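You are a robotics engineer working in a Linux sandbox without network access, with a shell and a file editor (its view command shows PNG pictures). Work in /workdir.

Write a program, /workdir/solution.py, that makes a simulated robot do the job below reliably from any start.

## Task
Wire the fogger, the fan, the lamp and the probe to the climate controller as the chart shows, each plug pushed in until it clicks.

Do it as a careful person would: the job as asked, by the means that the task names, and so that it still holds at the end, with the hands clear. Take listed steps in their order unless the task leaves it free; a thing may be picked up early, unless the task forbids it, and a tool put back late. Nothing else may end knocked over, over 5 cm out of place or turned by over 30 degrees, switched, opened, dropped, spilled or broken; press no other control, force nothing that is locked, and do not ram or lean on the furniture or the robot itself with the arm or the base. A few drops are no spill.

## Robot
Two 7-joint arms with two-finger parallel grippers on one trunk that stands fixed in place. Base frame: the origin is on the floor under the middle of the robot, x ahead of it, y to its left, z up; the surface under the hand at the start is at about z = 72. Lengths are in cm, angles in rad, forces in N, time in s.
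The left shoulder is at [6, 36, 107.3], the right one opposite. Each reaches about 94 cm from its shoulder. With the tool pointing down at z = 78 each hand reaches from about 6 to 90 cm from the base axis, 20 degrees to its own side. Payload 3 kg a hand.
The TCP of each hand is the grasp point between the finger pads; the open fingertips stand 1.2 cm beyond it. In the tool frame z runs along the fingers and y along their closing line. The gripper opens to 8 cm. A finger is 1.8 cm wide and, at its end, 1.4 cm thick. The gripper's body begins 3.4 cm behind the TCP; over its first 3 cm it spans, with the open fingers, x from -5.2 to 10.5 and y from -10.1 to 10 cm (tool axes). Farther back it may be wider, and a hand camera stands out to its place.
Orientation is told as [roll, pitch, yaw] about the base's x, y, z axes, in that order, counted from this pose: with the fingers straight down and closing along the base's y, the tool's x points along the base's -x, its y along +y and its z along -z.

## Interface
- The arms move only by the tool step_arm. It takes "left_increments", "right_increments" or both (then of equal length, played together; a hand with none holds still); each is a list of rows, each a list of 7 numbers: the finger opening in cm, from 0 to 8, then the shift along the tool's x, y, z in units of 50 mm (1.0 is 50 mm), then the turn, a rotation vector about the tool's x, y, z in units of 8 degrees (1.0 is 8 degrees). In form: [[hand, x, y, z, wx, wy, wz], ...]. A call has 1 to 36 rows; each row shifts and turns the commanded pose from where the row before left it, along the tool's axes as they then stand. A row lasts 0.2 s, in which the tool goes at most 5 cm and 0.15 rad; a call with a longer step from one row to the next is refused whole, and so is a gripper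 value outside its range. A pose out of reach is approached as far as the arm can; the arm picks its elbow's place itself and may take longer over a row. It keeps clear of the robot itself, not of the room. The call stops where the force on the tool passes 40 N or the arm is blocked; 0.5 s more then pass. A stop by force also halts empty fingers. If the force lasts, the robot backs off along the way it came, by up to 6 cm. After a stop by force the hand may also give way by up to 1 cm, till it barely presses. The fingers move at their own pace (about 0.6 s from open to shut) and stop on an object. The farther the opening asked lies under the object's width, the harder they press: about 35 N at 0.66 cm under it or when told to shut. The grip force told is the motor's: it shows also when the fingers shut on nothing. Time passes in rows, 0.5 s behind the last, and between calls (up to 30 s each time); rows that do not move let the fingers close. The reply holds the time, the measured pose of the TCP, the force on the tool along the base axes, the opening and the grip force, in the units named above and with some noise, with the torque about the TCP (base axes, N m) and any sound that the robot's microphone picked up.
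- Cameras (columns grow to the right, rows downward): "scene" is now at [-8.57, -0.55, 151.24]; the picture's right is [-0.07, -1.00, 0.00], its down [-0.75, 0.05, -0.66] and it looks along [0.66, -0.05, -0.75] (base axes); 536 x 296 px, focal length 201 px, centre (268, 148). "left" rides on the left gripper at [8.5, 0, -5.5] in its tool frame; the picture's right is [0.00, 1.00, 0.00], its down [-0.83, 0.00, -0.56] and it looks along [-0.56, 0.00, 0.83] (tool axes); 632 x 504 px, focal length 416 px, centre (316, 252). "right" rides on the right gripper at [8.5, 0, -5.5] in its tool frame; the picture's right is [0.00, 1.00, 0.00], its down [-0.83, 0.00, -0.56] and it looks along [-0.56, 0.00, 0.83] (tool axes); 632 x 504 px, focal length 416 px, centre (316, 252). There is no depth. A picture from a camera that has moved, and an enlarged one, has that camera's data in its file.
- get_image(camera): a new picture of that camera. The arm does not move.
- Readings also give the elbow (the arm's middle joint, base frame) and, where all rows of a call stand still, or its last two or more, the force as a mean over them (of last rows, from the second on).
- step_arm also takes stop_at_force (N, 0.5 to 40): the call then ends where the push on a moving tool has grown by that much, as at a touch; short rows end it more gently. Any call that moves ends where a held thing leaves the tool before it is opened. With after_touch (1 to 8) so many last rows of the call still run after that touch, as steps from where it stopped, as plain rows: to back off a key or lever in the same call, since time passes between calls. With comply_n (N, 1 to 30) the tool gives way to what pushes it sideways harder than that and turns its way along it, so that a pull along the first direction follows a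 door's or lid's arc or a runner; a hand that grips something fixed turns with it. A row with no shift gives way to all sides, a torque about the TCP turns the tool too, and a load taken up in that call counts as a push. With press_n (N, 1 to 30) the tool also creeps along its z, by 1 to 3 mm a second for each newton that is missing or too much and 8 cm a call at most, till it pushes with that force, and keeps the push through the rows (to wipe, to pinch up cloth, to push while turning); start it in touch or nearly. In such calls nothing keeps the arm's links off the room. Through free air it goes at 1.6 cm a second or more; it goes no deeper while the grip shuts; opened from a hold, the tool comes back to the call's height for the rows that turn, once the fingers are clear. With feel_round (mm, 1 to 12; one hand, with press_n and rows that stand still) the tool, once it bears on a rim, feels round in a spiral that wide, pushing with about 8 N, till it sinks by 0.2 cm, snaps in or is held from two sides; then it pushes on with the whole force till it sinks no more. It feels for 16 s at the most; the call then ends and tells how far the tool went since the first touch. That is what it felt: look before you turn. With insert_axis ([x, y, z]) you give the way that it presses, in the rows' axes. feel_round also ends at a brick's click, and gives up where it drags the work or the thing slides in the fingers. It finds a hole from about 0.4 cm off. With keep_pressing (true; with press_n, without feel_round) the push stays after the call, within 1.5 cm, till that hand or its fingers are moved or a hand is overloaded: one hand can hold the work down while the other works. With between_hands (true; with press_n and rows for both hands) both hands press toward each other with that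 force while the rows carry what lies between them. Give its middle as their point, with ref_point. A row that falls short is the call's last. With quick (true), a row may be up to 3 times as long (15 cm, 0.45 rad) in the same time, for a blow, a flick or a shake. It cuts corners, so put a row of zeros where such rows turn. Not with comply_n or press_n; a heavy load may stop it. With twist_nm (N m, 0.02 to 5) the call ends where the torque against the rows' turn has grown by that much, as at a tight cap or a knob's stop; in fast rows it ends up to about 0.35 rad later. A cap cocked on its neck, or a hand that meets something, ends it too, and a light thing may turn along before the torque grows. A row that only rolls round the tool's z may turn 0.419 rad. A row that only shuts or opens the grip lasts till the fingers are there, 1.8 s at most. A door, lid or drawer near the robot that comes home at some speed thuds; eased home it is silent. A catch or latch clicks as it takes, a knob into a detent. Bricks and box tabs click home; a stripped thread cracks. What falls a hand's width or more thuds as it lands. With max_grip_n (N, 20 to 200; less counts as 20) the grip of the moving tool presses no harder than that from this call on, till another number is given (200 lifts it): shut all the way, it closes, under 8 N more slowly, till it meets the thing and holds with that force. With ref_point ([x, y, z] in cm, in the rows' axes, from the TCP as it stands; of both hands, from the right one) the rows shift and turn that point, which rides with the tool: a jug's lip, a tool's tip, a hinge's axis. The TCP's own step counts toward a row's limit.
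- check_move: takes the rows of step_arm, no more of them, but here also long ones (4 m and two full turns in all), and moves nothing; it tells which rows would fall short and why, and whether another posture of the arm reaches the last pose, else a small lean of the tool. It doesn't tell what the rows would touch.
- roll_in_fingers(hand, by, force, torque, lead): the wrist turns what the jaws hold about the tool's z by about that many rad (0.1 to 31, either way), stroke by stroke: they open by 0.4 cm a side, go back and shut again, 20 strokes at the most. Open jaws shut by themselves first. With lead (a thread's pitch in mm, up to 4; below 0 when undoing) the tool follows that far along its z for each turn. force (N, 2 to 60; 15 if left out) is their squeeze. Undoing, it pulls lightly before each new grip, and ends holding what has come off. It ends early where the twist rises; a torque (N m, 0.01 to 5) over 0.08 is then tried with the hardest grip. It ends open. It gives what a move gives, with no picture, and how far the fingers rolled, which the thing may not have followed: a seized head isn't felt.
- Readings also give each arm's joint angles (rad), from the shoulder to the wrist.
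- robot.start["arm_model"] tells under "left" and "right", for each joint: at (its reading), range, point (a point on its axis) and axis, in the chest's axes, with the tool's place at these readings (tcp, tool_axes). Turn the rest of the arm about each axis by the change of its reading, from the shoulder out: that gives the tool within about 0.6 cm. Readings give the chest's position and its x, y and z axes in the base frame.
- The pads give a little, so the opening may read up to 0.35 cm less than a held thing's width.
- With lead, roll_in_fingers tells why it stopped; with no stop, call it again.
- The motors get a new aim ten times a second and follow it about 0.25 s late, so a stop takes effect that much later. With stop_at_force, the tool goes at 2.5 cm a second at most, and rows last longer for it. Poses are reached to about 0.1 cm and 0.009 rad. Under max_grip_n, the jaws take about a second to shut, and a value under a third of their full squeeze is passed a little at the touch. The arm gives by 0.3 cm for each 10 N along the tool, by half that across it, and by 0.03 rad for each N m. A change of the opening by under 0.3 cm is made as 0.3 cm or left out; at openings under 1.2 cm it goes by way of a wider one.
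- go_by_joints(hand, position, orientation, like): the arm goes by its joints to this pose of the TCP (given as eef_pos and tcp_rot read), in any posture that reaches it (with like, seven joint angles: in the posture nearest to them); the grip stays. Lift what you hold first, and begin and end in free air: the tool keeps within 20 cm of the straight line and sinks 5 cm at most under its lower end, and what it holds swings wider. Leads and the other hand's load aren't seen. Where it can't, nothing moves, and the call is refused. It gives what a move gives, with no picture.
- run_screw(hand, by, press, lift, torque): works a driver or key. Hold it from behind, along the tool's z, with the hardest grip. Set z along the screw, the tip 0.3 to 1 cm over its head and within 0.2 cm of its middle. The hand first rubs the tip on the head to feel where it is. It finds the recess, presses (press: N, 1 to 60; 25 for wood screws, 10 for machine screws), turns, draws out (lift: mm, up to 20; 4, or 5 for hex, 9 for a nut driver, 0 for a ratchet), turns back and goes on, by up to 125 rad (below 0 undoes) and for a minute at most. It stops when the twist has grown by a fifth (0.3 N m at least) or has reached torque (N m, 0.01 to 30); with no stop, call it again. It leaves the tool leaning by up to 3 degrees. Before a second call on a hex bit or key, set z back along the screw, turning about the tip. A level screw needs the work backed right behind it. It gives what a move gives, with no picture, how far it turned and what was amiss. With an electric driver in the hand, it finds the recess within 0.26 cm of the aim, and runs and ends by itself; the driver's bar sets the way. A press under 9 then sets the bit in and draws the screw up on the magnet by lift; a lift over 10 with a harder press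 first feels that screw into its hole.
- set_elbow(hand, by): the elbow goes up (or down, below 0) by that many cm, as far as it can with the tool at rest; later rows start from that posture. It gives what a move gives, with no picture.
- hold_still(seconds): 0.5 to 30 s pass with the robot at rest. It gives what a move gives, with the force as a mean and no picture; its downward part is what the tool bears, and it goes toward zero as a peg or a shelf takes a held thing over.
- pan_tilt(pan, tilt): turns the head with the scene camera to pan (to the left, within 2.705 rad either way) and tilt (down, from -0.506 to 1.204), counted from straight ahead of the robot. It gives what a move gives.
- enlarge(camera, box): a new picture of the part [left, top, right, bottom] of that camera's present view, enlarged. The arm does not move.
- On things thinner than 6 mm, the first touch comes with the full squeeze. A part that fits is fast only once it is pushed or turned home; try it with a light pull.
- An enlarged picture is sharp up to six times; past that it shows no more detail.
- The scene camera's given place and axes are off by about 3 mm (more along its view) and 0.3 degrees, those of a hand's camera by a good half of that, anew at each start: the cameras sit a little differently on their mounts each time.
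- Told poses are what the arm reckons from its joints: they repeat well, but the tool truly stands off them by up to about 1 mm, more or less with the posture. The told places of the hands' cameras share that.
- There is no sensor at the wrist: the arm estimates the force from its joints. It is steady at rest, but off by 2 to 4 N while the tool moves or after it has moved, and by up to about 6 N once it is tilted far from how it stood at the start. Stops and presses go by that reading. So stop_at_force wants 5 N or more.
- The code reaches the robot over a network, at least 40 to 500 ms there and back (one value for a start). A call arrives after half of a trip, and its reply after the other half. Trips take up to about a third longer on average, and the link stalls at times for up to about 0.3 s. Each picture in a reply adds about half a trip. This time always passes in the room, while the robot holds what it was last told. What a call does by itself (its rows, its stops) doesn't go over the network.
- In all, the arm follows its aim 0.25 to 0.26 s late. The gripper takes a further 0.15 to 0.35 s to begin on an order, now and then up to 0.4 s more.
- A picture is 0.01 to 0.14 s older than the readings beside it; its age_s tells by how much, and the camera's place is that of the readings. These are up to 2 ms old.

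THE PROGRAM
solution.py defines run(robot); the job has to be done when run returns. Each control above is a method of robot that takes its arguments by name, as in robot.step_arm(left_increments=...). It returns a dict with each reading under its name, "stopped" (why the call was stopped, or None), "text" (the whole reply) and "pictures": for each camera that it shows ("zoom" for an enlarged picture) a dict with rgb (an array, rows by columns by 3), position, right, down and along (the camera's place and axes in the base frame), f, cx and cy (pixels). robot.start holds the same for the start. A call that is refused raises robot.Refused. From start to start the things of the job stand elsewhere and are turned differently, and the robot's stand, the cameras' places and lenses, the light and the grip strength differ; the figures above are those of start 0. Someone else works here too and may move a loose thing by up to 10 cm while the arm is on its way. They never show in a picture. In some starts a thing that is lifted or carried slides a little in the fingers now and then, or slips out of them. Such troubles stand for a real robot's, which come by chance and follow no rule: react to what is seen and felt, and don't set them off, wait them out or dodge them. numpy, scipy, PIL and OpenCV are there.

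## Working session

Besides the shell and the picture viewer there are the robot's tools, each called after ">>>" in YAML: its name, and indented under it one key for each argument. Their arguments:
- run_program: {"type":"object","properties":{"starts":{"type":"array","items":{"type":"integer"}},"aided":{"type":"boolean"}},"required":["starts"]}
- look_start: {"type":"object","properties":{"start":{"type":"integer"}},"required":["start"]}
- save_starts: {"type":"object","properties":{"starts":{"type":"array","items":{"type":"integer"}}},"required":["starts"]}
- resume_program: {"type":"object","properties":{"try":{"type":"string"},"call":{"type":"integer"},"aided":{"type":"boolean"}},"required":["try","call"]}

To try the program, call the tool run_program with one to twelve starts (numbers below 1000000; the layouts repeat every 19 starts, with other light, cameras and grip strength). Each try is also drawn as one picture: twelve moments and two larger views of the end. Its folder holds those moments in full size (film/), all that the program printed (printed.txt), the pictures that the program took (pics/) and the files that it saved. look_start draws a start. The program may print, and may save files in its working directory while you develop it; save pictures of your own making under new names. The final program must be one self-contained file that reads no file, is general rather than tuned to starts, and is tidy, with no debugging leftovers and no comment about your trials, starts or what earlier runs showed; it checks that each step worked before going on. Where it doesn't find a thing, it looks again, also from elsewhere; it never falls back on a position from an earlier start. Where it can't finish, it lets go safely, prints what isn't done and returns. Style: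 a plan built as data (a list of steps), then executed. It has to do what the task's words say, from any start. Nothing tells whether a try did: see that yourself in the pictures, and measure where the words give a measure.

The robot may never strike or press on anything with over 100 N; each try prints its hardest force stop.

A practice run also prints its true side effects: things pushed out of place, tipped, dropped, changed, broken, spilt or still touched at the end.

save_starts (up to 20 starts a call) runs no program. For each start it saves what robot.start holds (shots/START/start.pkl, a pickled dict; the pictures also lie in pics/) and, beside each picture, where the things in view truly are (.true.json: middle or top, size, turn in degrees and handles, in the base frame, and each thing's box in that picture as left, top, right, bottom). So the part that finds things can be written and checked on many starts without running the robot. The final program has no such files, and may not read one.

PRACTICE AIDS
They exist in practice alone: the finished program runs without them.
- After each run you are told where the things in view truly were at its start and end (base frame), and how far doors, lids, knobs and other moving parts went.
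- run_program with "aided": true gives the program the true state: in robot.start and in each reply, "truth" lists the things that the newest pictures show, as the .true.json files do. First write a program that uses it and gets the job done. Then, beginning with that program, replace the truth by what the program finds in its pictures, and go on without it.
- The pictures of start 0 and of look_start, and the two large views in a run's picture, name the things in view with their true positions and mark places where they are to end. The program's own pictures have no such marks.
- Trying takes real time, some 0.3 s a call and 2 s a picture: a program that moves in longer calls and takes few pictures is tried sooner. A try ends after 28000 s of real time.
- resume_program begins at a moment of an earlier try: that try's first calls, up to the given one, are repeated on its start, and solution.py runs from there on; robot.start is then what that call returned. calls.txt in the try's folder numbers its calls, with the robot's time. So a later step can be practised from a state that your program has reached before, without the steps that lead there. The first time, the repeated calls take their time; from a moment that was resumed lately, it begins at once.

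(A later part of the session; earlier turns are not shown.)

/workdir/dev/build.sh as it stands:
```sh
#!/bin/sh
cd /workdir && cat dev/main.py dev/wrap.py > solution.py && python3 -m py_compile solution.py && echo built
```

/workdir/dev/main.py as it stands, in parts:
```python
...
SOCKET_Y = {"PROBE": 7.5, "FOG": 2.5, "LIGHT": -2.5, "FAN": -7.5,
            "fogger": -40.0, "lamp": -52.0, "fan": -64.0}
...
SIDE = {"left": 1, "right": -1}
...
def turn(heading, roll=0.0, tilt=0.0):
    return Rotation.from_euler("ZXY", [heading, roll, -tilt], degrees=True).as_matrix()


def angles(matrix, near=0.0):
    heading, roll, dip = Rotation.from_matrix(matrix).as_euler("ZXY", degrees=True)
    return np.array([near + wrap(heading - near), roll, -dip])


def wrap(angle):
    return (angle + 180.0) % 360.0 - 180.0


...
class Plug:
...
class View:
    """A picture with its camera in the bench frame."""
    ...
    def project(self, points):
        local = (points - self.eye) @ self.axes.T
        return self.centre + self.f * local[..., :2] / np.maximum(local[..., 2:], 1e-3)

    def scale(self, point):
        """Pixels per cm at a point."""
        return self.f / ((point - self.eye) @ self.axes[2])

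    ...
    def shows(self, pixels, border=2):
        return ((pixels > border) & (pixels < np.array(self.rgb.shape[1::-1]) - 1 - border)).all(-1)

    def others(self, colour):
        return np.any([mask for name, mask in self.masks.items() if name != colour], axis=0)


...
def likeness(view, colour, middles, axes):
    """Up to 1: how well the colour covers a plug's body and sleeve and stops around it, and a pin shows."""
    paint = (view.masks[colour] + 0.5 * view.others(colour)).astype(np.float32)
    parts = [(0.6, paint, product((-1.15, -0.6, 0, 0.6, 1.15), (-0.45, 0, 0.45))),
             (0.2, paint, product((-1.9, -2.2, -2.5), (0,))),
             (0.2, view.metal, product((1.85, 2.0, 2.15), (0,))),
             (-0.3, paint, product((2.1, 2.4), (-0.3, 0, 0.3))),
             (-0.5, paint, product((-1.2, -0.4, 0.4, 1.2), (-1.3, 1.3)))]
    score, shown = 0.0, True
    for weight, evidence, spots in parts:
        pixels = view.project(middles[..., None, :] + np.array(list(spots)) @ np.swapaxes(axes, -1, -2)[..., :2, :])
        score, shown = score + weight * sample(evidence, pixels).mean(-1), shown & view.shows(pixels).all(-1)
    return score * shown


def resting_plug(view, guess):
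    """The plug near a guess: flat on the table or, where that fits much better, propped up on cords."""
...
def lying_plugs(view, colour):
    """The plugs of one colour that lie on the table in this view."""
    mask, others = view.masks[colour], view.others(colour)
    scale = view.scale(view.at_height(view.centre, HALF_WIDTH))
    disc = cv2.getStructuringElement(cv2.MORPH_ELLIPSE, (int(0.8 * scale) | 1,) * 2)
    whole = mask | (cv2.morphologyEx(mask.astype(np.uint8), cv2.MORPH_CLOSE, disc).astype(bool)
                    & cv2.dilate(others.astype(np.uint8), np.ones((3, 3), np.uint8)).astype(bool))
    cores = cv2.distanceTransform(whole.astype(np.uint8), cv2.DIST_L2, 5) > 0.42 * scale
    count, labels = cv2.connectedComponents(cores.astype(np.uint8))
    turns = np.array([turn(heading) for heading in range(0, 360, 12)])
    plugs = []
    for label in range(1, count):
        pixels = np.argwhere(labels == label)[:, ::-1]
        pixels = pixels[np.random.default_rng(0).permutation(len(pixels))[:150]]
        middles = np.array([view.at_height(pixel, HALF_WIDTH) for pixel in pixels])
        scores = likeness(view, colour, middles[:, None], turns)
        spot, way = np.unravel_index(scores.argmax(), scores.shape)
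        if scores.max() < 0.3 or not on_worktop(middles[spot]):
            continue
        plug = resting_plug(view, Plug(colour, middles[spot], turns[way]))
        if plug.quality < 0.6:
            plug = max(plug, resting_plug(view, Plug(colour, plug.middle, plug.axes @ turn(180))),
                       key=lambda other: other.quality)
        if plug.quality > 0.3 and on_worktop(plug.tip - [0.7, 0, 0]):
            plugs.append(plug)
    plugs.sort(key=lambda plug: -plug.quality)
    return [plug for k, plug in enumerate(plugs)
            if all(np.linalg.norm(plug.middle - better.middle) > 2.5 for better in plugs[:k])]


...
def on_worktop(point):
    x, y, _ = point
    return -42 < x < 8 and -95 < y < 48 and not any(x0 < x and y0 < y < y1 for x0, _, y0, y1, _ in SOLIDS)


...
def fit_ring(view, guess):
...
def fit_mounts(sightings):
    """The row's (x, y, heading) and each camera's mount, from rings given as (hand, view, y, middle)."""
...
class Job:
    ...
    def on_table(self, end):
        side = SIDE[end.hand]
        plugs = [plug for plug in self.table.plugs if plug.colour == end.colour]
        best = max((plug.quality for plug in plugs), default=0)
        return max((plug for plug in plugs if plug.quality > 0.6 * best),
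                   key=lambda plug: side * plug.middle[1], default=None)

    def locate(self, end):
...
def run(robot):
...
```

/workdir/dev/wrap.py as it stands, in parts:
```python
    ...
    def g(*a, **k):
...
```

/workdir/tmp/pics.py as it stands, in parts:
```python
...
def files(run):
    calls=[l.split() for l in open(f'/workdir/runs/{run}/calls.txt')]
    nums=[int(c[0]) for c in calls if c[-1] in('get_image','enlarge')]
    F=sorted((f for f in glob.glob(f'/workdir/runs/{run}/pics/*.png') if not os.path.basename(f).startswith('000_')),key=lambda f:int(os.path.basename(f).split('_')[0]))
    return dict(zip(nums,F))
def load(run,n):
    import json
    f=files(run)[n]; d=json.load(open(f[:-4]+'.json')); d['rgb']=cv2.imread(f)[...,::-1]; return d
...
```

View /workdir/tmp/a.png

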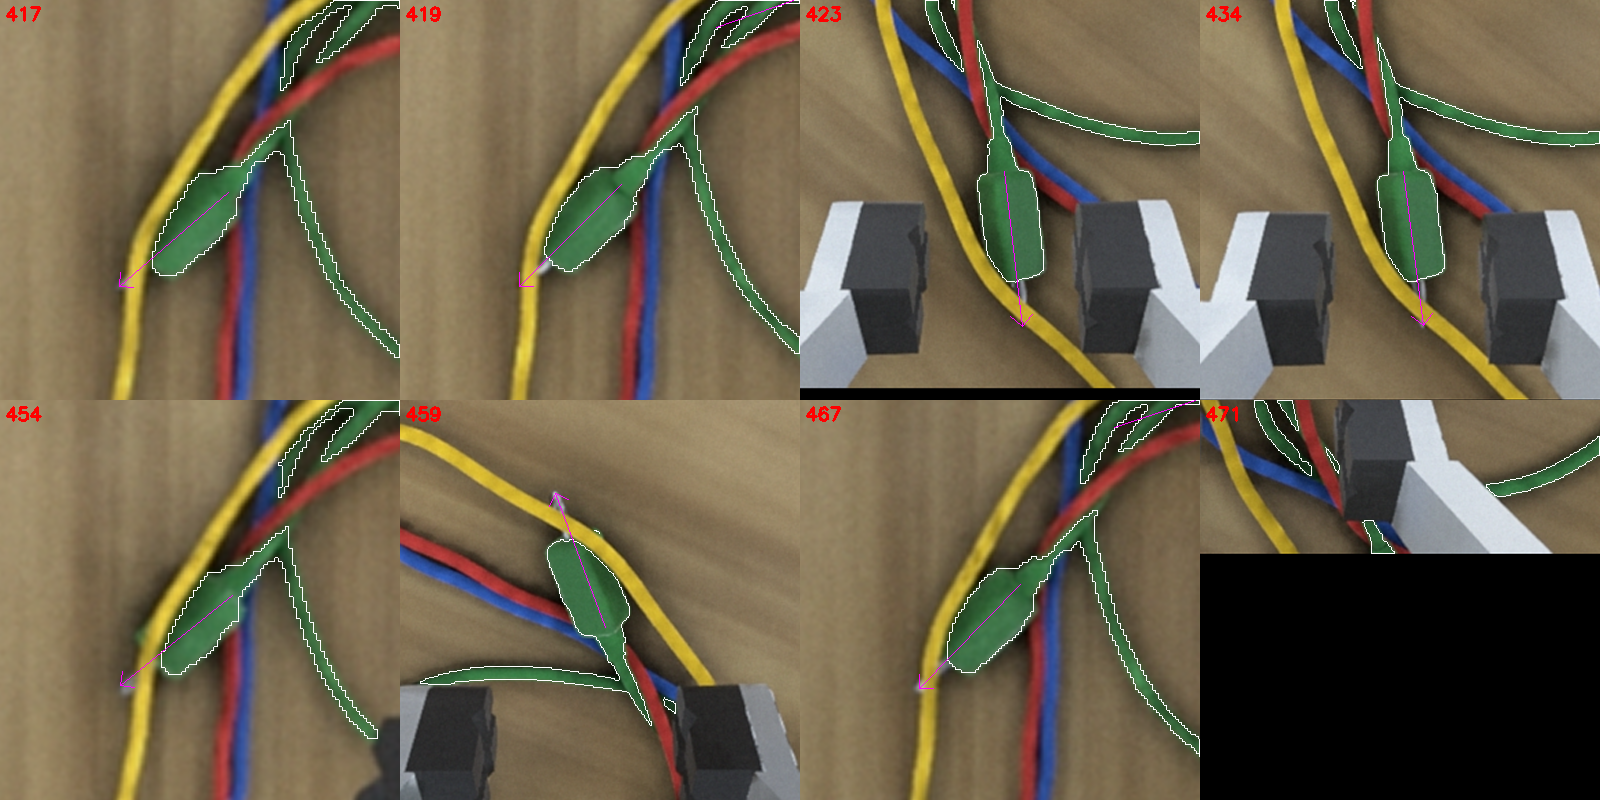

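```bash
cd /workdir && python3 - <<'E'
p='dev/main.py'; s=open(p).read()
def rep(a,b):
    global s
    assert s.count(a)==1,(s.count(a),a)
    s=s.replace(a,b)
rep('''        side = SIDE[end.hand]
        plugs = [plug for plug in self.table.plugs if plug.colour == end.colour]
        best = max((plug.quality for plug in plugs), default=0)
        return max((plug for plug in plugs if plug.quality > 0.6 * best),
                   key=lambda plug: side * plug.middle[1], default=None)
''','''        """The clearest plug of the end's colour, with a leaning to its hand's side."""
        return max((plug for plug in self.table.plugs if plug.colour == end.colour),
                   key=lambda plug: plug.quality + 0.012 * SIDE[end.hand] * plug.middle[1], default=None)
''')
open(p,'w').write(s)
E
cat > tmp/t11.py <<'E'
"""calibration + detector regression on stored pictures"""
import sys,glob,os,re,pickle,time
sys.path[:0]=['/workdir/dev','/workdir/tmp']
import numpy as np, cv2, main_v4 as O, main as M, pics
from multiprocessing import Pool
R=pickle.load(open('/workdir/tmp/ba.pkl','rb'))
def one(run):
    b,true_origin,obs=R[run]; origin=np.r_[b[:2],72]; axes=M.turn(b[2]); F=pics.files(run); S=[]; out=[]
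    for hand in M.SIDE:
        Ob=[o for o in obs if o['hand']==hand]
        n0=min(o['n'] for o in Ob); n1=min(o['n'] for o in Ob if o['eye'][2]>42)
        close=sorted({o['n'] for o in Ob if o['eye'][2]<24 and o['axes'][1][0]<-0.9},key=lambda n:-max(o['eye'][2] for o in Ob if o['n']==n))
        for n in (n0,n1,close[0]):
            v=M.View(pics.load(run,n),origin,axes,np.zeros(6))
            for y in M.SOCKET_Y.values():
                mouth=np.array([0.,y,4])
                if v.shows(v.project(mouth),25):
                    m,q=M.fit_ring(v,mouth)
                    if q>0.8: S.append((hand,v,y,m))
    t=time.time(); row,mounts=M.fit_mounts(S); t=time.time()-t
    o2=origin+axes@[row[0],row[1],0]; a2=axes@M.turn(row[2])
    out.append(f"{run} n={len(S)} err {np.round(o2-true_origin,2)[:2]} h {b[2]+row[2]:.2f} ({t:.1f}s)")
    tr=open(f'/workdir/runs/{run}/trace.txt').read().splitlines(); diffs=[]; Q=[]
    for i,l in enumerate(tr):
        if ' lead_across' in l and '-2.65' in l or (' Plug(' in l and l[12:].strip().startswith('Plug(')):
            diffs.append(int(l.split()[0]))
    bad=[]
    for n in sorted(set(diffs)):
        if n not in F or (run.endswith('3002') and n>420): continue
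        hand=F[n].split('_')[-1][:-4]; p=pics.load(run,n)
        vo=O.View(p,origin,axes); vn=M.View(p,o2,a2,mounts[hand]); t=time.time()
        for c in vn.masks:
            A=O.lying_plugs(vo,c); B=M.lying_plugs(vn,c)
            seated=lambda p: p.middle[0]>-2.2 and abs(p.heading)<15
            for a in A:
                m=[x for x in B if np.linalg.norm(x.middle-a.middle)<1.5 and abs(M.wrap(x.heading-a.heading))<15]
                if m: Q.append((a.quality,m[0].quality,m[0].middle[2]))
                elif not seated(a): bad.append((run,n,c,'lost',vo.project(a.middle),vo.project(a.tip),a.quality,vo.scale(a.middle)))
            for x in B:
                if not any(np.linalg.norm(x.middle-a.middle)<1.5 and abs(M.wrap(x.heading-a.heading))<15 for a in A):
                    bad.append((run,n,c,'new',vn.project(x.middle),vn.project(x.tip),x.quality,vn.scale(x.middle)))
    Q=np.array(Q); out.append(f"   {len(Q)} same, q {Q[:,0].mean():.2f}->{Q[:,1].mean():.2f}, propped {(Q[:,2]>0.75).sum()}, lost {sum(x[3]=='lost' for x in bad)} new {sum(x[3]=='new' for x in bad)}")
    return ' '.join(out),bad
if __name__=='__main__':
    B=[]
    with Pool(2) as P:
        for text,bad in P.imap(one,[r for r in R if r[:3] in('018','017')]): print(text,flush=True); B+=bad
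    pickle.dump(B,open('/workdir/tmp/bad.pkl','wb'))
E
time OMP_NUM_THREADS=1 python3 tmp/t11.py
```

```text
017_start2001 n=16 err [-0.01  0.06] h 0.24 (0.1s)    71 same, q 0.98->0.97, propped 1, lost 0 new 0
017_start2002 n=18 err [ 0.09 -0.11] h -0.04 (0.1s)    71 same, q 0.93->0.95, propped 2, lost 1 new 3
017_start2003 n=16 err [-0.   -0.08] h -0.16 (0.0s)    71 same, q 0.96->0.96, propped 0, lost 0 new 0
017_start2004 n=16 err [ 0.12 -0.09] h -0.12 (0.0s)    102 same, q 0.91->0.92, propped 0, lost 0 new 0
018_start3002 n=16 err [0.06 0.07] h 0.15 (0.1s)    93 same, q 0.95->0.96, propped 0, lost 1 new 2
018_start3003 n=16 err [-0.09  0.12] h 0.07 (0.1s)    50 same, q 0.99->0.99, propped 0, lost 0 new 0
018_start3004 n=16 err [ 0.11 -0.1 ] h -0.16 (0.1s)    69 same, q 0.97->0.96, propped 0, lost 0 new 0
018_start3005 n=16 err [-0.01  0.01] h 0.08 (0.1s)    43 same, q 0.98->0.98, propped 0, lost 0 new 0
018_start3006 n=18 err [-0.02  0.01] h -0.14 (0.1s)    49 same, q 0.97->0.97, propped 0, lost 0 new 0
018_start3007 n=16 err [-0.08  0.1 ] h 0.04 (0.0s)    58 same, q 0.94->0.94, propped 0, lost 0 new 1
018_start3008 n=17 err [-0.04  0.06] h 0.27 (0.1s)    62 same, q 0.97->0.97, propped 0, lost 0 new 0
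018_start3009 n=18 err [-0.03  0.15] h 0.22 (0.0s)    42 same, q 0.97->0.96, propped 2, lost 0 new 0
018_start3010 n=16 err [-0.15  0.14] h 0.22 (0.1s)    62 same, q 0.96->0.98, propped 0, lost 0 new 0
018_start3011 n=16 err [-0.02 -0.01] h 0.09 (0.0s)    73 same, q 0.95->0.96, propped 0, lost 0 new 0
real	1m2.905s
user	1m58.472s
sys	0m2.086s
```

```bash
cd /workdir && cat > tmp/t12.py <<'E'
import sys,pickle; sys.path[:0]=['/workdir/tmp']
import numpy as np,cv2,pics
B=pickle.load(open('/workdir/tmp/bad.pkl','rb')); T=[]
for run,n,c,kind,mid,tip,q,sc in B[:20]:
    im=np.ascontiguousarray(pics.load(run,n)['rgb'][...,::-1]); k=150/(sc*5)
    A=np.array([[k,0,150-mid[0]*k],[0,k,150-mid[1]*k]]); im=cv2.warpAffine(im,A,(300,300),flags=cv2.INTER_CUBIC)
    cv2.arrowedLine(im,(150,150),tuple((A@np.r_[tip,1]).astype(int)),(255,0,255),1); cv2.putText(im,f"{run[-4:]} {n} {c} {kind} {q:.2f}",(3,15),0,0.5,(255,255,255),1); T.append(im)
while len(T)%4: T.append(T[0]*0)
cv2.imwrite('/workdir/tmp/a.png',np.vstack([np.hstack(T[i:i+4]) for i in range(0,len(T),4)]))
E
python3 tmp/t12.py
```

```text
(no output)
```

View /workdir/tmp/a.png

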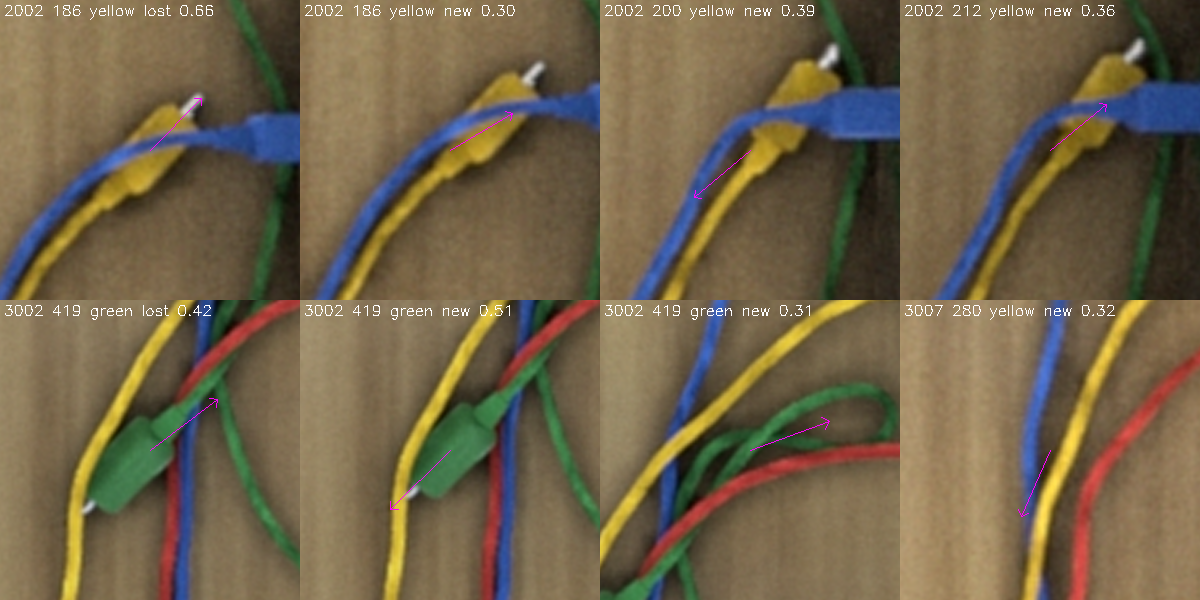

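```bash
cd /workdir && python3 - <<'E'
p='dev/main.py'; s=open(p).read()
def rep(a,b):
    global s
    assert s.count(a)==1,(s.count(a),a)
    s=s.replace(a,b)
rep('''        pixels = np.argwhere(labels == label)[:, ::-1]
        pixels = pixels[np.random.default_rng(0).permutation(len(pixels))[:150]]
''','''        near = cv2.distanceTransform((labels != label).astype(np.uint8), cv2.DIST_L2, 3) < 1.8 * scale
        pixels = np.argwhere(near & inland)[:, ::-1]
        pixels = pixels[np.random.default_rng(0).permutation(len(pixels))[:300]]
''')
rep('''    count, labels = cv2.connectedComponents(cores.astype(np.uint8))
''','''    inland = cores | (cv2.distanceTransform((whole | others).astype(np.uint8), cv2.DIST_L2, 5) > 0.42 * scale)
    count, labels = cv2.connectedComponents(cores.astype(np.uint8))
''')
open(p,'w').write(s)
E
sed -i "s/if r\[:3\] in('018','017')/if r[:3] in('018','017','016','015')/" tmp/t11.py; time OMP_NUM_THREADS=1 python3 tmp/t11.py; python3 tmp/t12.py
```

```text
015_start10 n=16 err [ 0.02 -0.05] h -0.14 (0.0s)    40 same, q 0.99->0.99, propped 0, lost 0 new 1
015_start12 n=16 err [ 0.16 -0.12] h -0.23 (0.1s)    36 same, q 0.98->0.99, propped 0, lost 0 new 0
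015_start13 n=16 err [-0.02 -0.08] h -0.26 (0.0s)    32 same, q 0.97->0.97, propped 1, lost 0 new 2
015_start5 n=16 err [-0.11  0.04] h 0.20 (0.0s)    45 same, q 0.96->0.96, propped 1, lost 0 new 0
015_start7 n=16 err [-0.09  0.1 ] h 0.26 (0.0s)    36 same, q 0.97->0.97, propped 2, lost 0 new 0
015_start9 n=16 err [ 0.08 -0.06] h -0.08 (0.1s)    51 same, q 0.93->0.94, propped 0, lost 0 new 0
016_start1000 n=18 err [-0.08  0.05] h -0.03 (0.0s)    36 same, q 0.98->0.98, propped 0, lost 0 new 0
016_start1001 n=16 err [-0.16  0.05] h 0.16 (0.1s)    32 same, q 0.97->0.97, propped 2, lost 0 new 0
016_start20 n=16 err [-0.03 -0.09] h -0.20 (0.0s)    41 same, q 0.99->0.99, propped 0, lost 0 new 0
016_start22 n=16 err [-0.07  0.02] h -0.13 (0.0s)    36 same, q 0.98->0.99, propped 0, lost 0 new 0
016_start27 n=16 err [-0.12 -0.05] h -0.11 (0.0s)    57 same, q 0.99->0.98, propped 0, lost 0 new 0
016_start34 n=16 err [ 0.13 -0.08] h -0.35 (0.0s)    51 same, q 0.98->0.98, propped 0, lost 0 new 0
016_start35 n=16 err [-0.   -0.01] h -0.11 (0.1s)    73 same, q 0.98->0.98, propped 1, lost 0 new 1
016_start37 n=18 err [ 0.07 -0.08] h -0.22 (0.0s)    54 same, q 0.96->0.96, propped 1, lost 0 new 0
017_start2001 n=16 err [-0.01  0.06] h 0.24 (0.0s)    71 same, q 0.98->0.97, propped 1, lost 0 new 0
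017_start2002 n=18 err [ 0.09 -0.11] h -0.04 (0.1s)    71 same, q 0.93->0.95, propped 2, lost 1 new 3
017_start2003 n=16 err [-0.   -0.08] h -0.16 (0.0s)    71 same, q 0.96->0.96, propped 0, lost 0 new 0
017_start2004 n=16 err [ 0.12 -0.09] h -0.12 (0.0s)    102 same, q 0.91->0.92, propped 0, lost 0 new 0
018_start3002 n=16 err [0.06 0.07] h 0.15 (0.1s)    92 same, q 0.96->0.97, propped 0, lost 2 new 2
018_start3003 n=16 err [-0.09  0.12] h 0.07 (0.0s)    50 same, q 0.99->0.99, propped 0, lost 0 new 0
018_start3004 n=16 err [ 0.11 -0.1 ] h -0.16 (0.0s)    69 same, q 0.97->0.96, propped 0, lost 0 new 0
018_start3005 n=16 err [-0.01  0.01] h 0.08 (0.0s)    43 same, q 0.98->0.98, propped 0, lost 0 new 0
018_start3006 n=18 err [-0.02  0.01] h -0.14 (0.1s)    49 same, q 0.97->0.97, propped 0, lost 0 new 0
018_start3007 n=16 err [-0.08  0.1 ] h 0.04 (0.0s)    58 same, q 0.94->0.94, propped 0, lost 0 new 0
018_start3008 n=17 err [-0.04  0.06] h 0.27 (0.1s)    62 same, q 0.97->0.97, propped 0, lost 0 new 1
018_start3009 n=18 err [-0.03  0.15] h 0.22 (0.0s)    42 same, q 0.97->0.96, propped 2, lost 0 new 0
018_start3010 n=16 err [-0.15  0.14] h 0.22 (0.0s)    62 same, q 0.96->0.98, propped 0, lost 0 new 0
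018_start3011 n=16 err [-0.02 -0.01] h 0.09 (0.0s)    73 same, q 0.95->0.96, propped 0, lost 0 new 0
real	1m36.134s
user	3m7.286s
sys	0m2.328s
```

View /workdir/tmp/a.png

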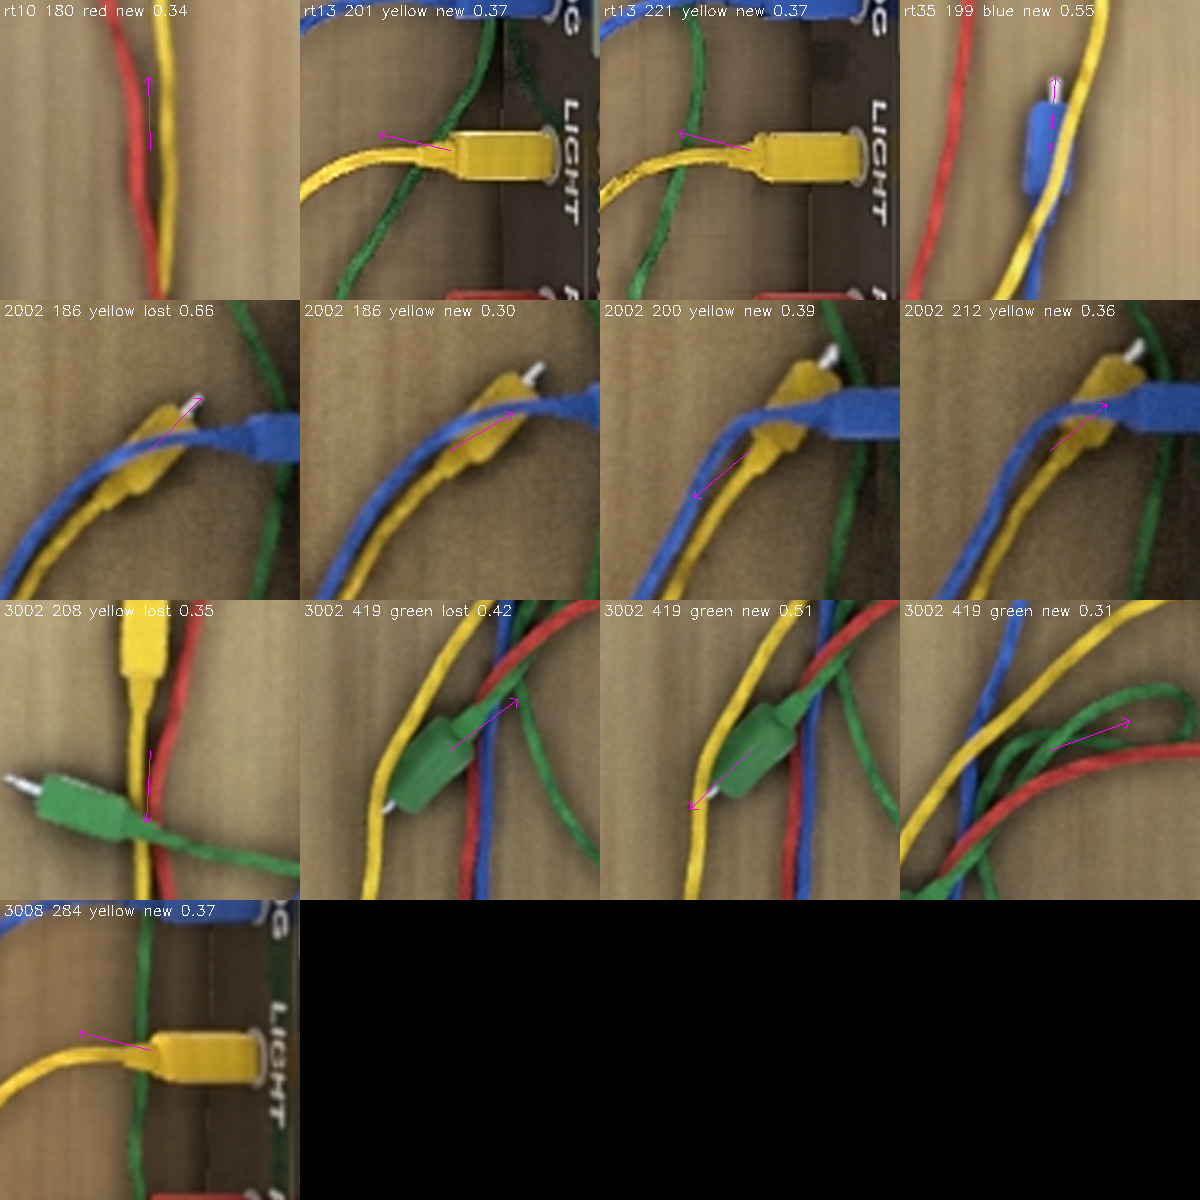

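```bash
cd /workdir && cat > tmp/t13.py <<'E'
import sys,pickle; sys.path[:0]=['/workdir/dev','/workdir/tmp']
import numpy as np,cv2,pics,main as M
R=pickle.load(open('/workdir/tmp/ba.pkl','rb'))
_f=M.fit_plug
def f(view,g,*a):
    p=_f(view,g,*a); print('   fit',g.middle.round(2),M.angles(g.axes).round(),'->',p.middle.round(2),M.angles(p.axes).round(),'q %.2f like %.2f'%(p.quality,M.likeness(view,p.colour,p.middle,p.axes))); return p
M.fit_plug=f; T=[]
for run,n in(('017_start2002',186),('017_start2002',200),('015_start13',201)):
    v=M.View(pics.load(run,n),R[run][1],np.eye(3),np.zeros(6)); print(run,n)
    print([(p.middle.round(2),round(p.heading),p.quality) for p in M.lying_plugs(v,'yellow')])
    im=np.ascontiguousarray(v.rgb[...,::-1].astype(np.uint8)); im[v.masks['yellow']]=(255,0,255); T.append(im[100:420,250:600])
cv2.imwrite('/workdir/tmp/a.png',cv2.resize(np.hstack(T),None,fx=1.5,fy=1.5))
E
python3 tmp/t13.py
```

```text
017_start2002 186
   fit [-4.77  3.39  0.7 ] [72.  0. -0.] -> [-4.96  3.47  0.7 ] [84. -0. -0.] q 0.23 like 0.30
   fit [-4.88  3.37  1.07] [ 72. -25. -12.] -> [-4.93  3.49  0.99] [ 80. -14. -14.] q 0.29 like 0.30
   fit [-4.88  3.37  1.07] [ 72. -25.  12.] -> [-4.92  3.52  1.03] [ 86. -18.   7.] q 0.23 like 0.18
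   fit [-4.88  3.37  1.07] [ 72.  25. -12.] -> [-5.19  3.44  1.18] [ 79.  25. -10.] q 0.24 like 0.32
   fit [-4.88  3.37  1.07] [72. 25. 12.] -> [-4.36  3.07  0.8 ] [36. 20. -1.] q 0.49 like 0.13
   fit [-4.38  3.07  0.84] [-144.    0.   -0.] -> [-5.35  2.29  0.84] [-134.   -0.    0.] q 0.85 like 0.07
   fit [-6.26  1.12  0.7 ] [48.  0. -0.] -> [-6.67  1.25  0.7 ] [31. -0.  0.] q 0.73 like 0.45
   fit [-6.35  1.12  1.07] [ 48. -25. -12.] -> [-6.43  1.53  0.91] [ 35. -28.  -8.] q 0.62 like 0.63
   fit [-6.35  1.12  1.07] [ 48. -25.  12.] -> [-6.69  1.31  0.9 ] [ 27. -20.  18.] q 0.73 like 0.60
   fit [-6.35  1.12  1.07] [ 48.  25. -12.] -> [-6.92  1.31  1.34] [ 21.  18. -19.] q 0.52 like 0.36
   fit [-6.35  1.12  1.07] [48. 25. 12.] -> [-6.78  1.43  1.27] [36. 28.  8.] q 0.47 like 0.52
   fit [-6.67  1.25  0.7 ] [-149.    0.   -0.] -> [-6.85  1.13  0.7 ] [-150.    0.   -0.] q 0.72 like 0.39
   fit [-6.76  1.25  1.07] [-149.  -25.  -12.] -> [-6.98  1.25  1.08] [-142.  -23.  -15.] q 0.54 like 0.28
   fit [-6.76  1.25  1.07] [-149.  -25.   12.] -> [-6.85  1.34  1.11] [-157.  -23.   13.] q 0.49 like 0.20
   fit [-6.76  1.25  1.07] [-149.   25.  -12.] -> [-6.78  1.3   1.05] [-153.   25.  -13.] q 0.59 like 0.32
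   fit [-6.76  1.25  1.07] [-149.   25.   12.] -> [-6.92  1.13  1.13] [-149.   15.   11.] q 0.84 like 0.45
   fit [-6.26  1.12  0.7 ] [48.  0. -0.] -> [-6.67  1.25  0.7 ] [31. -0.  0.] q 0.73 like 0.45
   fit [-6.35  1.12  1.07] [ 48. -25. -12.] -> [-6.43  1.53  0.91] [ 35. -28.  -8.] q 0.62 like 0.63
   fit [-6.35  1.12  1.07] [ 48. -25.  12.] -> [-6.69  1.31  0.9 ] [ 27. -20.  18.] q 0.73 like 0.60
   fit [-6.35  1.12  1.07] [ 48.  25. -12.] -> [-6.92  1.31  1.34] [ 21.  18. -19.] q 0.52 like 0.36
   fit [-6.35  1.12  1.07] [48. 25. 12.] -> [-6.78  1.43  1.27] [36. 28.  8.] q 0.47 like 0.52
   fit [-6.67  1.25  0.7 ] [-149.    0.   -0.] -> [-6.85  1.13  0.7 ] [-150.    0.   -0.] q 0.72 like 0.39
   fit [-6.76  1.25  1.07] [-149.  -25.  -12.] -> [-6.98  1.25  1.08] [-142.  -23.  -15.] q 0.54 like 0.28
   fit [-6.76  1.25  1.07] [-149.  -25.   12.] -> [-6.85  1.34  1.11] [-157.  -23.   13.] q 0.49 like 0.20
   fit [-6.76  1.25  1.07] [-149.   25.  -12.] -> [-6.78  1.3   1.05] [-153.   25.  -13.] q 0.59 like 0.32
   fit [-6.76  1.25  1.07] [-149.   25.   12.] -> [-6.92  1.13  1.13] [-149.   15.   11.] q 0.84 like 0.45
[(array([-6.67,  1.25,  0.7 ]), 31, np.float64(0.32584168694236065))]
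017_start2002 200
   fit [-0.98  2.86  0.7 ] [-24.   0.  -0.] -> [-0.98  2.86  0.7 ] [-24.   0.  -0.] q 0.00 like 0.55
   fit [-1.12  2.85  1.07] [-24. -25. -12.] -> [-1.12  2.85  1.07] [-24. -25. -12.] q 0.00 like 0.42
   fit [-1.12  2.85  1.07] [-24. -25.  12.] -> [-1.12  2.85  1.07] [-24. -25.  12.] q 0.00 like 0.43
   fit [-1.12  2.85  1.07] [-24.  25. -12.] -> [-1.12  2.85  1.07] [-24.  25. -12.] q 0.00 like 0.38
   fit [-1.12  2.85  1.07] [-24.  25.  12.] -> [-1.12  2.85  1.07] [-24.  25.  12.] q 0.00 like 0.54
   fit [-0.98  2.86  0.7 ] [156.   0.  -0.] -> [-0.98  2.86  0.7 ] [156.   0.  -0.] q 0.00 like -0.00
   fit [-1.12  2.85  1.07] [156. -25. -12.] -> [-1.14  2.81  1.05] [159. -24. -13.] q 0.36 like -0.05
   fit [-1.12  2.85  1.07] [156. -25.  12.] -> [-2.01  3.13  1.2 ] [153. -29.  13.] q 0.89 like 0.42
   fit [-1.12  2.85  1.07] [156.  25. -12.] -> [-1.18  2.84  1.07] [154.  25. -13.] q 0.41 like -0.02
   fit [-1.12  2.85  1.07] [156.  25.  12.] -> [-2.18  3.03  1.39] [155.  25.   8.] q 0.79 like 0.38
   fit [-4.08  1.42  0.7 ] [48.  0. -0.] -> [-4.41  1.54  0.7 ] [41. -0.  0.] q 0.88 like 0.32
   fit [-4.41  1.54  0.7 ] [-139.    0.   -0.] -> [-4.48  1.47  0.7 ] [-138.    0.   -0.] q 0.81 like 0.48
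   fit [-9.65 -7.89  0.7 ] [-132.    0.   -0.] -> [-10.22  -7.83   0.7 ] [-115.    0.    0.] q 0.73 like 0.31
   fit [-9.71 -7.81  1.07] [-132.  -25.  -12.] -> [-10.35  -7.59   1.28] [-105.  -16.  -19.] q 0.67 like 0.26
   fit [-9.71 -7.81  1.07] [-132.  -25.   12.] -> [-10.44  -7.69   1.36] [-120.  -27.    8.] q 0.72 like 0.02
   fit [-9.71 -7.81  1.07] [-132.   25.  -12.] -> [-10.57  -8.55   0.79] [-115.   27.   -5.] q 0.78 like 0.18
   fit [-9.71 -7.81  1.07] [-132.   25.   12.] -> [-10.28  -7.77   0.99] [-110.   27.   20.] q 0.76 like 0.31
   fit [-10.22  -7.83   0.7 ] [65. -0. -0.] -> [-10.23  -7.85   0.7 ] [65.  0. -0.] q 0.72 like 0.29
   fit [-10.28  -7.75   1.07] [ 65. -25. -12.] -> [-10.25  -7.7    1.07] [ 68. -27. -13.] q 0.72 like 0.31
   fit [-10.28  -7.75   1.07] [ 65. -25.  12.] -> [-10.42  -8.06   1.04] [ 63. -27.  12.] q 0.72 like 0.26
   fit [-10.28  -7.75   1.07] [ 65.  25. -12.] -> [-10.34  -7.65   1.1 ] [ 55.  23. -15.] q 0.71 like 0.19
   fit [-10.28  -7.75   1.07] [65. 25. 12.] -> [-10.24  -7.41   1.18] [74. 23. 14.] q 0.69 like 0.13
   fit [-9.65 -7.89  0.7 ] [-132.    0.   -0.] -> [-10.22  -7.83   0.7 ] [-115.    0.    0.] q 0.73 like 0.31
   fit [-9.71 -7.81  1.07] [-132.  -25.  -12.] -> [-10.35  -7.59   1.28] [-105.  -16.  -19.] q 0.67 like 0.26
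   fit [-9.71 -7.81  1.07] [-132.  -25.   12.] -> [-10.44  -7.69   1.36] [-120.  -27.    8.] q 0.72 like 0.02
   fit [-9.71 -7.81  1.07] [-132.   25.  -12.] -> [-10.57  -8.55   0.79] [-115.   27.   -5.] q 0.78 like 0.18
   fit [-9.71 -7.81  1.07] [-132.   25.   12.] -> [-10.28  -7.77   0.99] [-110.   27.   20.] q 0.76 like 0.31
   fit [-10.22  -7.83   0.7 ] [65. -0. -0.] -> [-10.23  -7.85   0.7 ] [65.  0. -0.] q 0.72 like 0.29
   fit [-10.28  -7.75   1.07] [ 65. -25. -12.] -> [-10.25  -7.7    1.07] [ 68. -27. -13.] q 0.72 like 0.31
   fit [-10.28  -7.75   1.07] [ 65. -25.  12.] -> [-10.42  -8.06   1.04] [ 63. -27.  12.] q 0.72 like 0.26
   fit [-10.28  -7.75   1.07] [ 65.  25. -12.] -> [-10.34  -7.65   1.1 ] [ 55.  23. -15.] q 0.71 like 0.19
   fit [-10.28  -7.75   1.07] [65. 25. 12.] -> [-10.24  -7.41   1.18] [74. 23. 14.] q 0.69 like 0.13
[(array([-4.48,  1.47,  0.7 ]), -138, np.float64(0.3855956849597749))]
015_start13 201
   fit [-2.15 -2.67  0.7 ] [168.   0.  -0.] -> [-1.94 -2.6   0.7 ] [168.   0.  -0.] q 0.59 like 0.61
   fit [-2.28 -2.63  1.07] [168. -25. -12.] -> [-2.05 -2.48  1.19] [169. -14. -13.] q 0.54 like 0.68
   fit [-2.28 -2.63  1.07] [168. -25.  12.] -> [-1.64 -2.62  1.02] [169.  -7.  12.] q 0.67 like 0.62
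   fit [-2.28 -2.63  1.07] [168.  25. -12.] -> [-2.15 -2.5   1.02] [163.  13. -13.] q 0.54 like 0.67
   fit [-2.28 -2.63  1.07] [168.  25.  12.] -> [-1.73 -2.58  0.92] [169.  16.  12.] q 0.59 like 0.69
   fit [-1.94 -2.6   0.7 ] [-12.  -0.   0.] -> [-1.52 -2.67  0.7 ] [-9. -0.  0.] q 0.66 like 0.24
   fit [-2.07 -2.56  1.07] [-12. -25. -12.] -> [-1.43 -2.66  0.96] [ -8. -15. -12.] q 0.69 like 0.26
   fit [-2.07 -2.56  1.07] [-12. -25.  12.] -> [-1.38 -2.65  1.19] [ -9. -14.  10.] q 0.64 like 0.35
   fit [-2.07 -2.56  1.07] [-12.  25. -12.] -> [-1.23 -2.69  0.95] [ -9.   8. -13.] q 0.65 like 0.48
   fit [-2.07 -2.56  1.07] [-12.  25.  12.] -> [-1.87 -2.51  1.14] [-10.  15.  13.] q 0.56 like 0.15
[(array([-1.94, -2.6 ,  0.7 ]), 168, np.float64(0.3617820890856461))]
```

View /workdir/tmp/a.png

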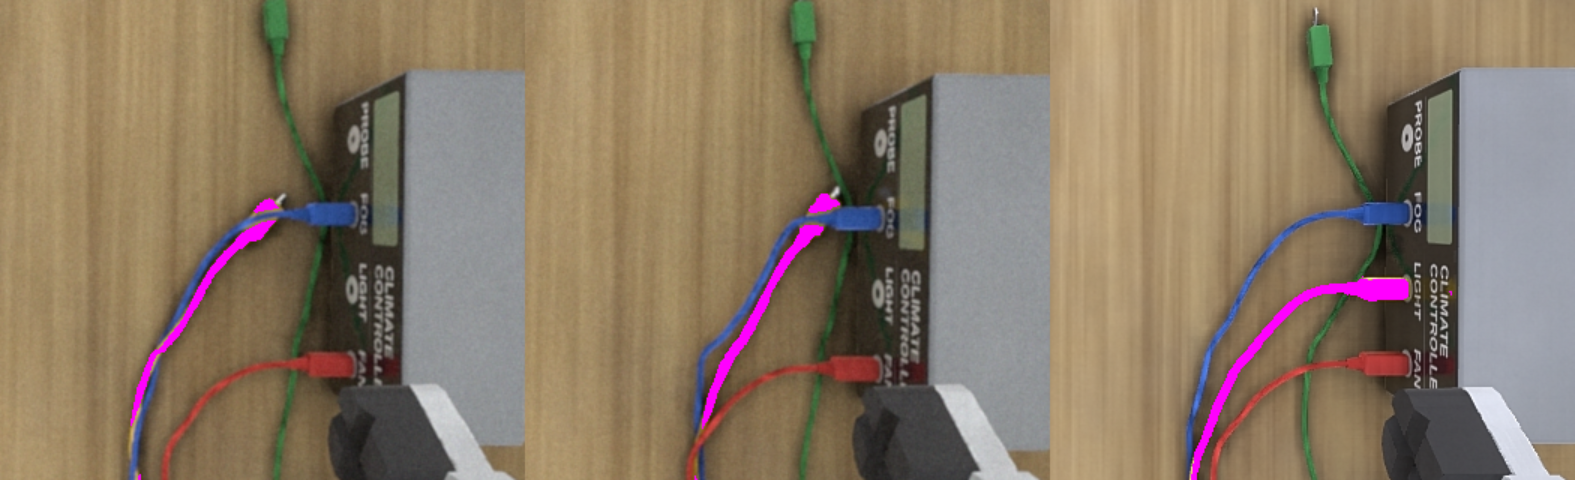

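```bash
cd /workdir && python3 - <<'E'
p='dev/main.py'; s=open(p).read()
def rep(a,b):
    global s
    assert s.count(a)==1,(s.count(a),a)
    s=s.replace(a,b)
rep('''             (-0.3, paint, product((2.1, 2.4), (-0.3, 0, 0.3))),
''','''             (-0.3, paint, product((2.1, 2.4), (-0.3, 0, 0.3))),
             (-0.3, view.masks[colour], product((-2.3, -2.7), (-0.62, 0.62))),
''')
rep('''    mask, others = view.masks[colour], view.others(colour)
''','''    mask, others = view.masks[colour], cv2.dilate(view.others(colour).astype(np.uint8), np.ones((3, 3), np.uint8))
''')
rep('''    whole = mask | (cv2.morphologyEx(mask.astype(np.uint8), cv2.MORPH_CLOSE, disc).astype(bool)
                    & cv2.dilate(others.astype(np.uint8), np.ones((3, 3), np.uint8)).astype(bool))
    cores = cv2.distanceTransform(whole.astype(np.uint8), cv2.DIST_L2, 5) > 0.42 * scale
    inland = cores | (cv2.distanceTransform((whole | others).astype(np.uint8), cv2.DIST_L2, 5) > 0.42 * scale)
''','''    whole = mask | (cv2.morphologyEx(mask.astype(np.uint8), cv2.MORPH_CLOSE, disc) & others)
    cores, inland = (cv2.distanceTransform(area, cv2.DIST_L2, 5) > 0.42 * scale for area in (whole, whole | others))
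''')
rep('''not on_worktop(middles[spot]):''','''not on_worktop(middles[spot] - [2.5, 0, 0]):''')
rep('''        if plug.quality > 0.3 and on_worktop(plug.tip - [0.7, 0, 0]):
            plugs.append(plug)
''','''        plugs.append(plug)
''')
rep('''    return [plug for k, plug in enumerate(plugs)
            if all(''','''    return [plug for k, plug in enumerate(plugs)
            if plug.quality > 0.3 and on_worktop(plug.middle) and on_worktop(plug.tip - [0.7, 0, 0])
            and all(''')
open(p,'w').write(s)
E
time OMP_NUM_THREADS=1 python3 tmp/t11.py | grep -v "lost 0 new 0"; python3 tmp/t12.py
```

```text
015_start10 n=16 err [ 0.02 -0.05] h -0.14 (0.0s)    40 same, q 0.99->0.99, propped 0, lost 0 new 1
016_start1000 n=18 err [-0.08  0.05] h -0.03 (0.0s)    36 same, q 0.98->0.98, propped 0, lost 0 new 1
016_start35 n=16 err [-0.   -0.01] h -0.11 (0.0s)    73 same, q 0.98->0.98, propped 1, lost 0 new 1
017_start2002 n=18 err [ 0.09 -0.11] h -0.04 (0.1s)    70 same, q 0.94->0.95, propped 3, lost 2 new 2
018_start3002 n=16 err [0.06 0.07] h 0.15 (0.1s)    91 same, q 0.96->0.98, propped 0, lost 3 new 1
018_start3007 n=16 err [-0.08  0.1 ] h 0.04 (0.0s)    57 same, q 0.95->0.95, propped 0, lost 1 new 0
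real	1m32.954s
user	3m1.356s
sys	0m2.076s
```

View /workdir/tmp/a.png

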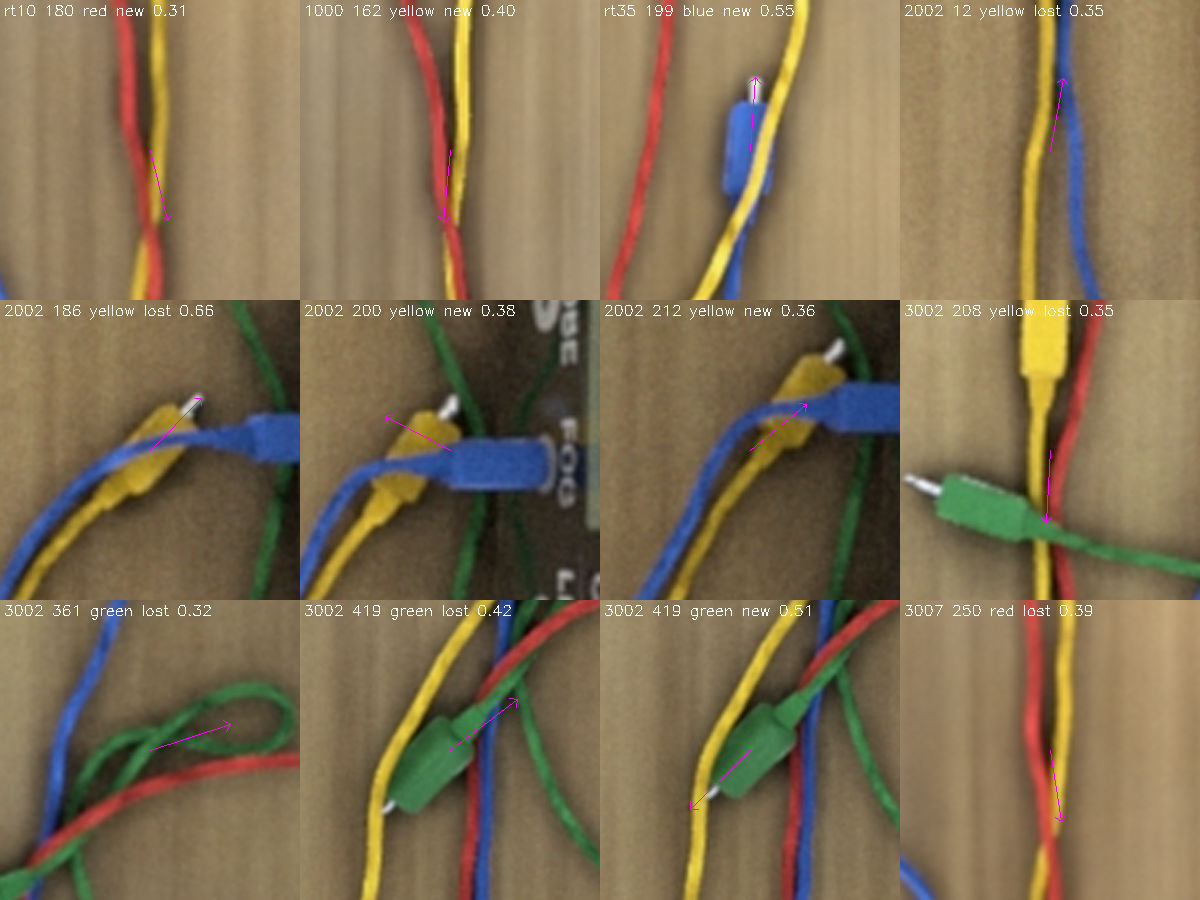

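```bash
cd /workdir && cat > tmp/t14.py <<'E'
import sys,pickle; sys.path[:0]=['/workdir/dev','/workdir/tmp']
import numpy as np,cv2,pics,main as M
R=pickle.load(open('/workdir/tmp/ba.pkl','rb')); T=[]
for run,n,c in(('017_start2002',186,(-5.3,2.3)),('017_start2002',200,(-3,2.8)),('017_start2002',212,(-3,2.8))):
    v=M.View(pics.load(run,n),R[run][1],np.eye(3),np.zeros(6))
    g=np.array([[c[0]+a,c[1]+b,.7] for a in np.arange(-1,1,.1) for b in np.arange(-1,1,.1)]); turns=np.array([M.turn(h) for h in range(0,360,12)])
    s=M.likeness(v,'yellow',g[:,None],turns); i,j=np.unravel_index(s.argmax(),s.shape); p=M.resting_plug(v,M.Plug('yellow',g[i],turns[j])); print(g[i],j*12,s.max(),p.middle,p.heading,p.quality)
    im=np.ascontiguousarray(v.rgb[...,::-1].astype(np.uint8)); im[v.masks['yellow']]=(255,0,255); im[v.others('yellow')]=(0,255,0)
    x,y=v.project(g[i]).astype(int); T.append(cv2.resize(im[y-35:y+35,x-35:x+35],None,fx=7,fy=7,interpolation=0))
cv2.imwrite('/workdir/tmp/a.png',np.hstack(T))
E
python3 tmp/t14.py
```

```text
[-5.3  2.3  0.7] 48 0.72933495 [-5.32504679  2.28803667  0.70001268] 46.295497530072566 0.6798458412045338
[-3.1  2.9  0.7] 60 0.70690256 [-3.04499155  2.89276692  0.70000041] 53.62296643923901 0.6764355695472574
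[-3.1  2.9  0.7] 60 0.6880778 [-3.04799745  2.88909465  0.69998672] 55.66874050182503 0.6284653406876785
```

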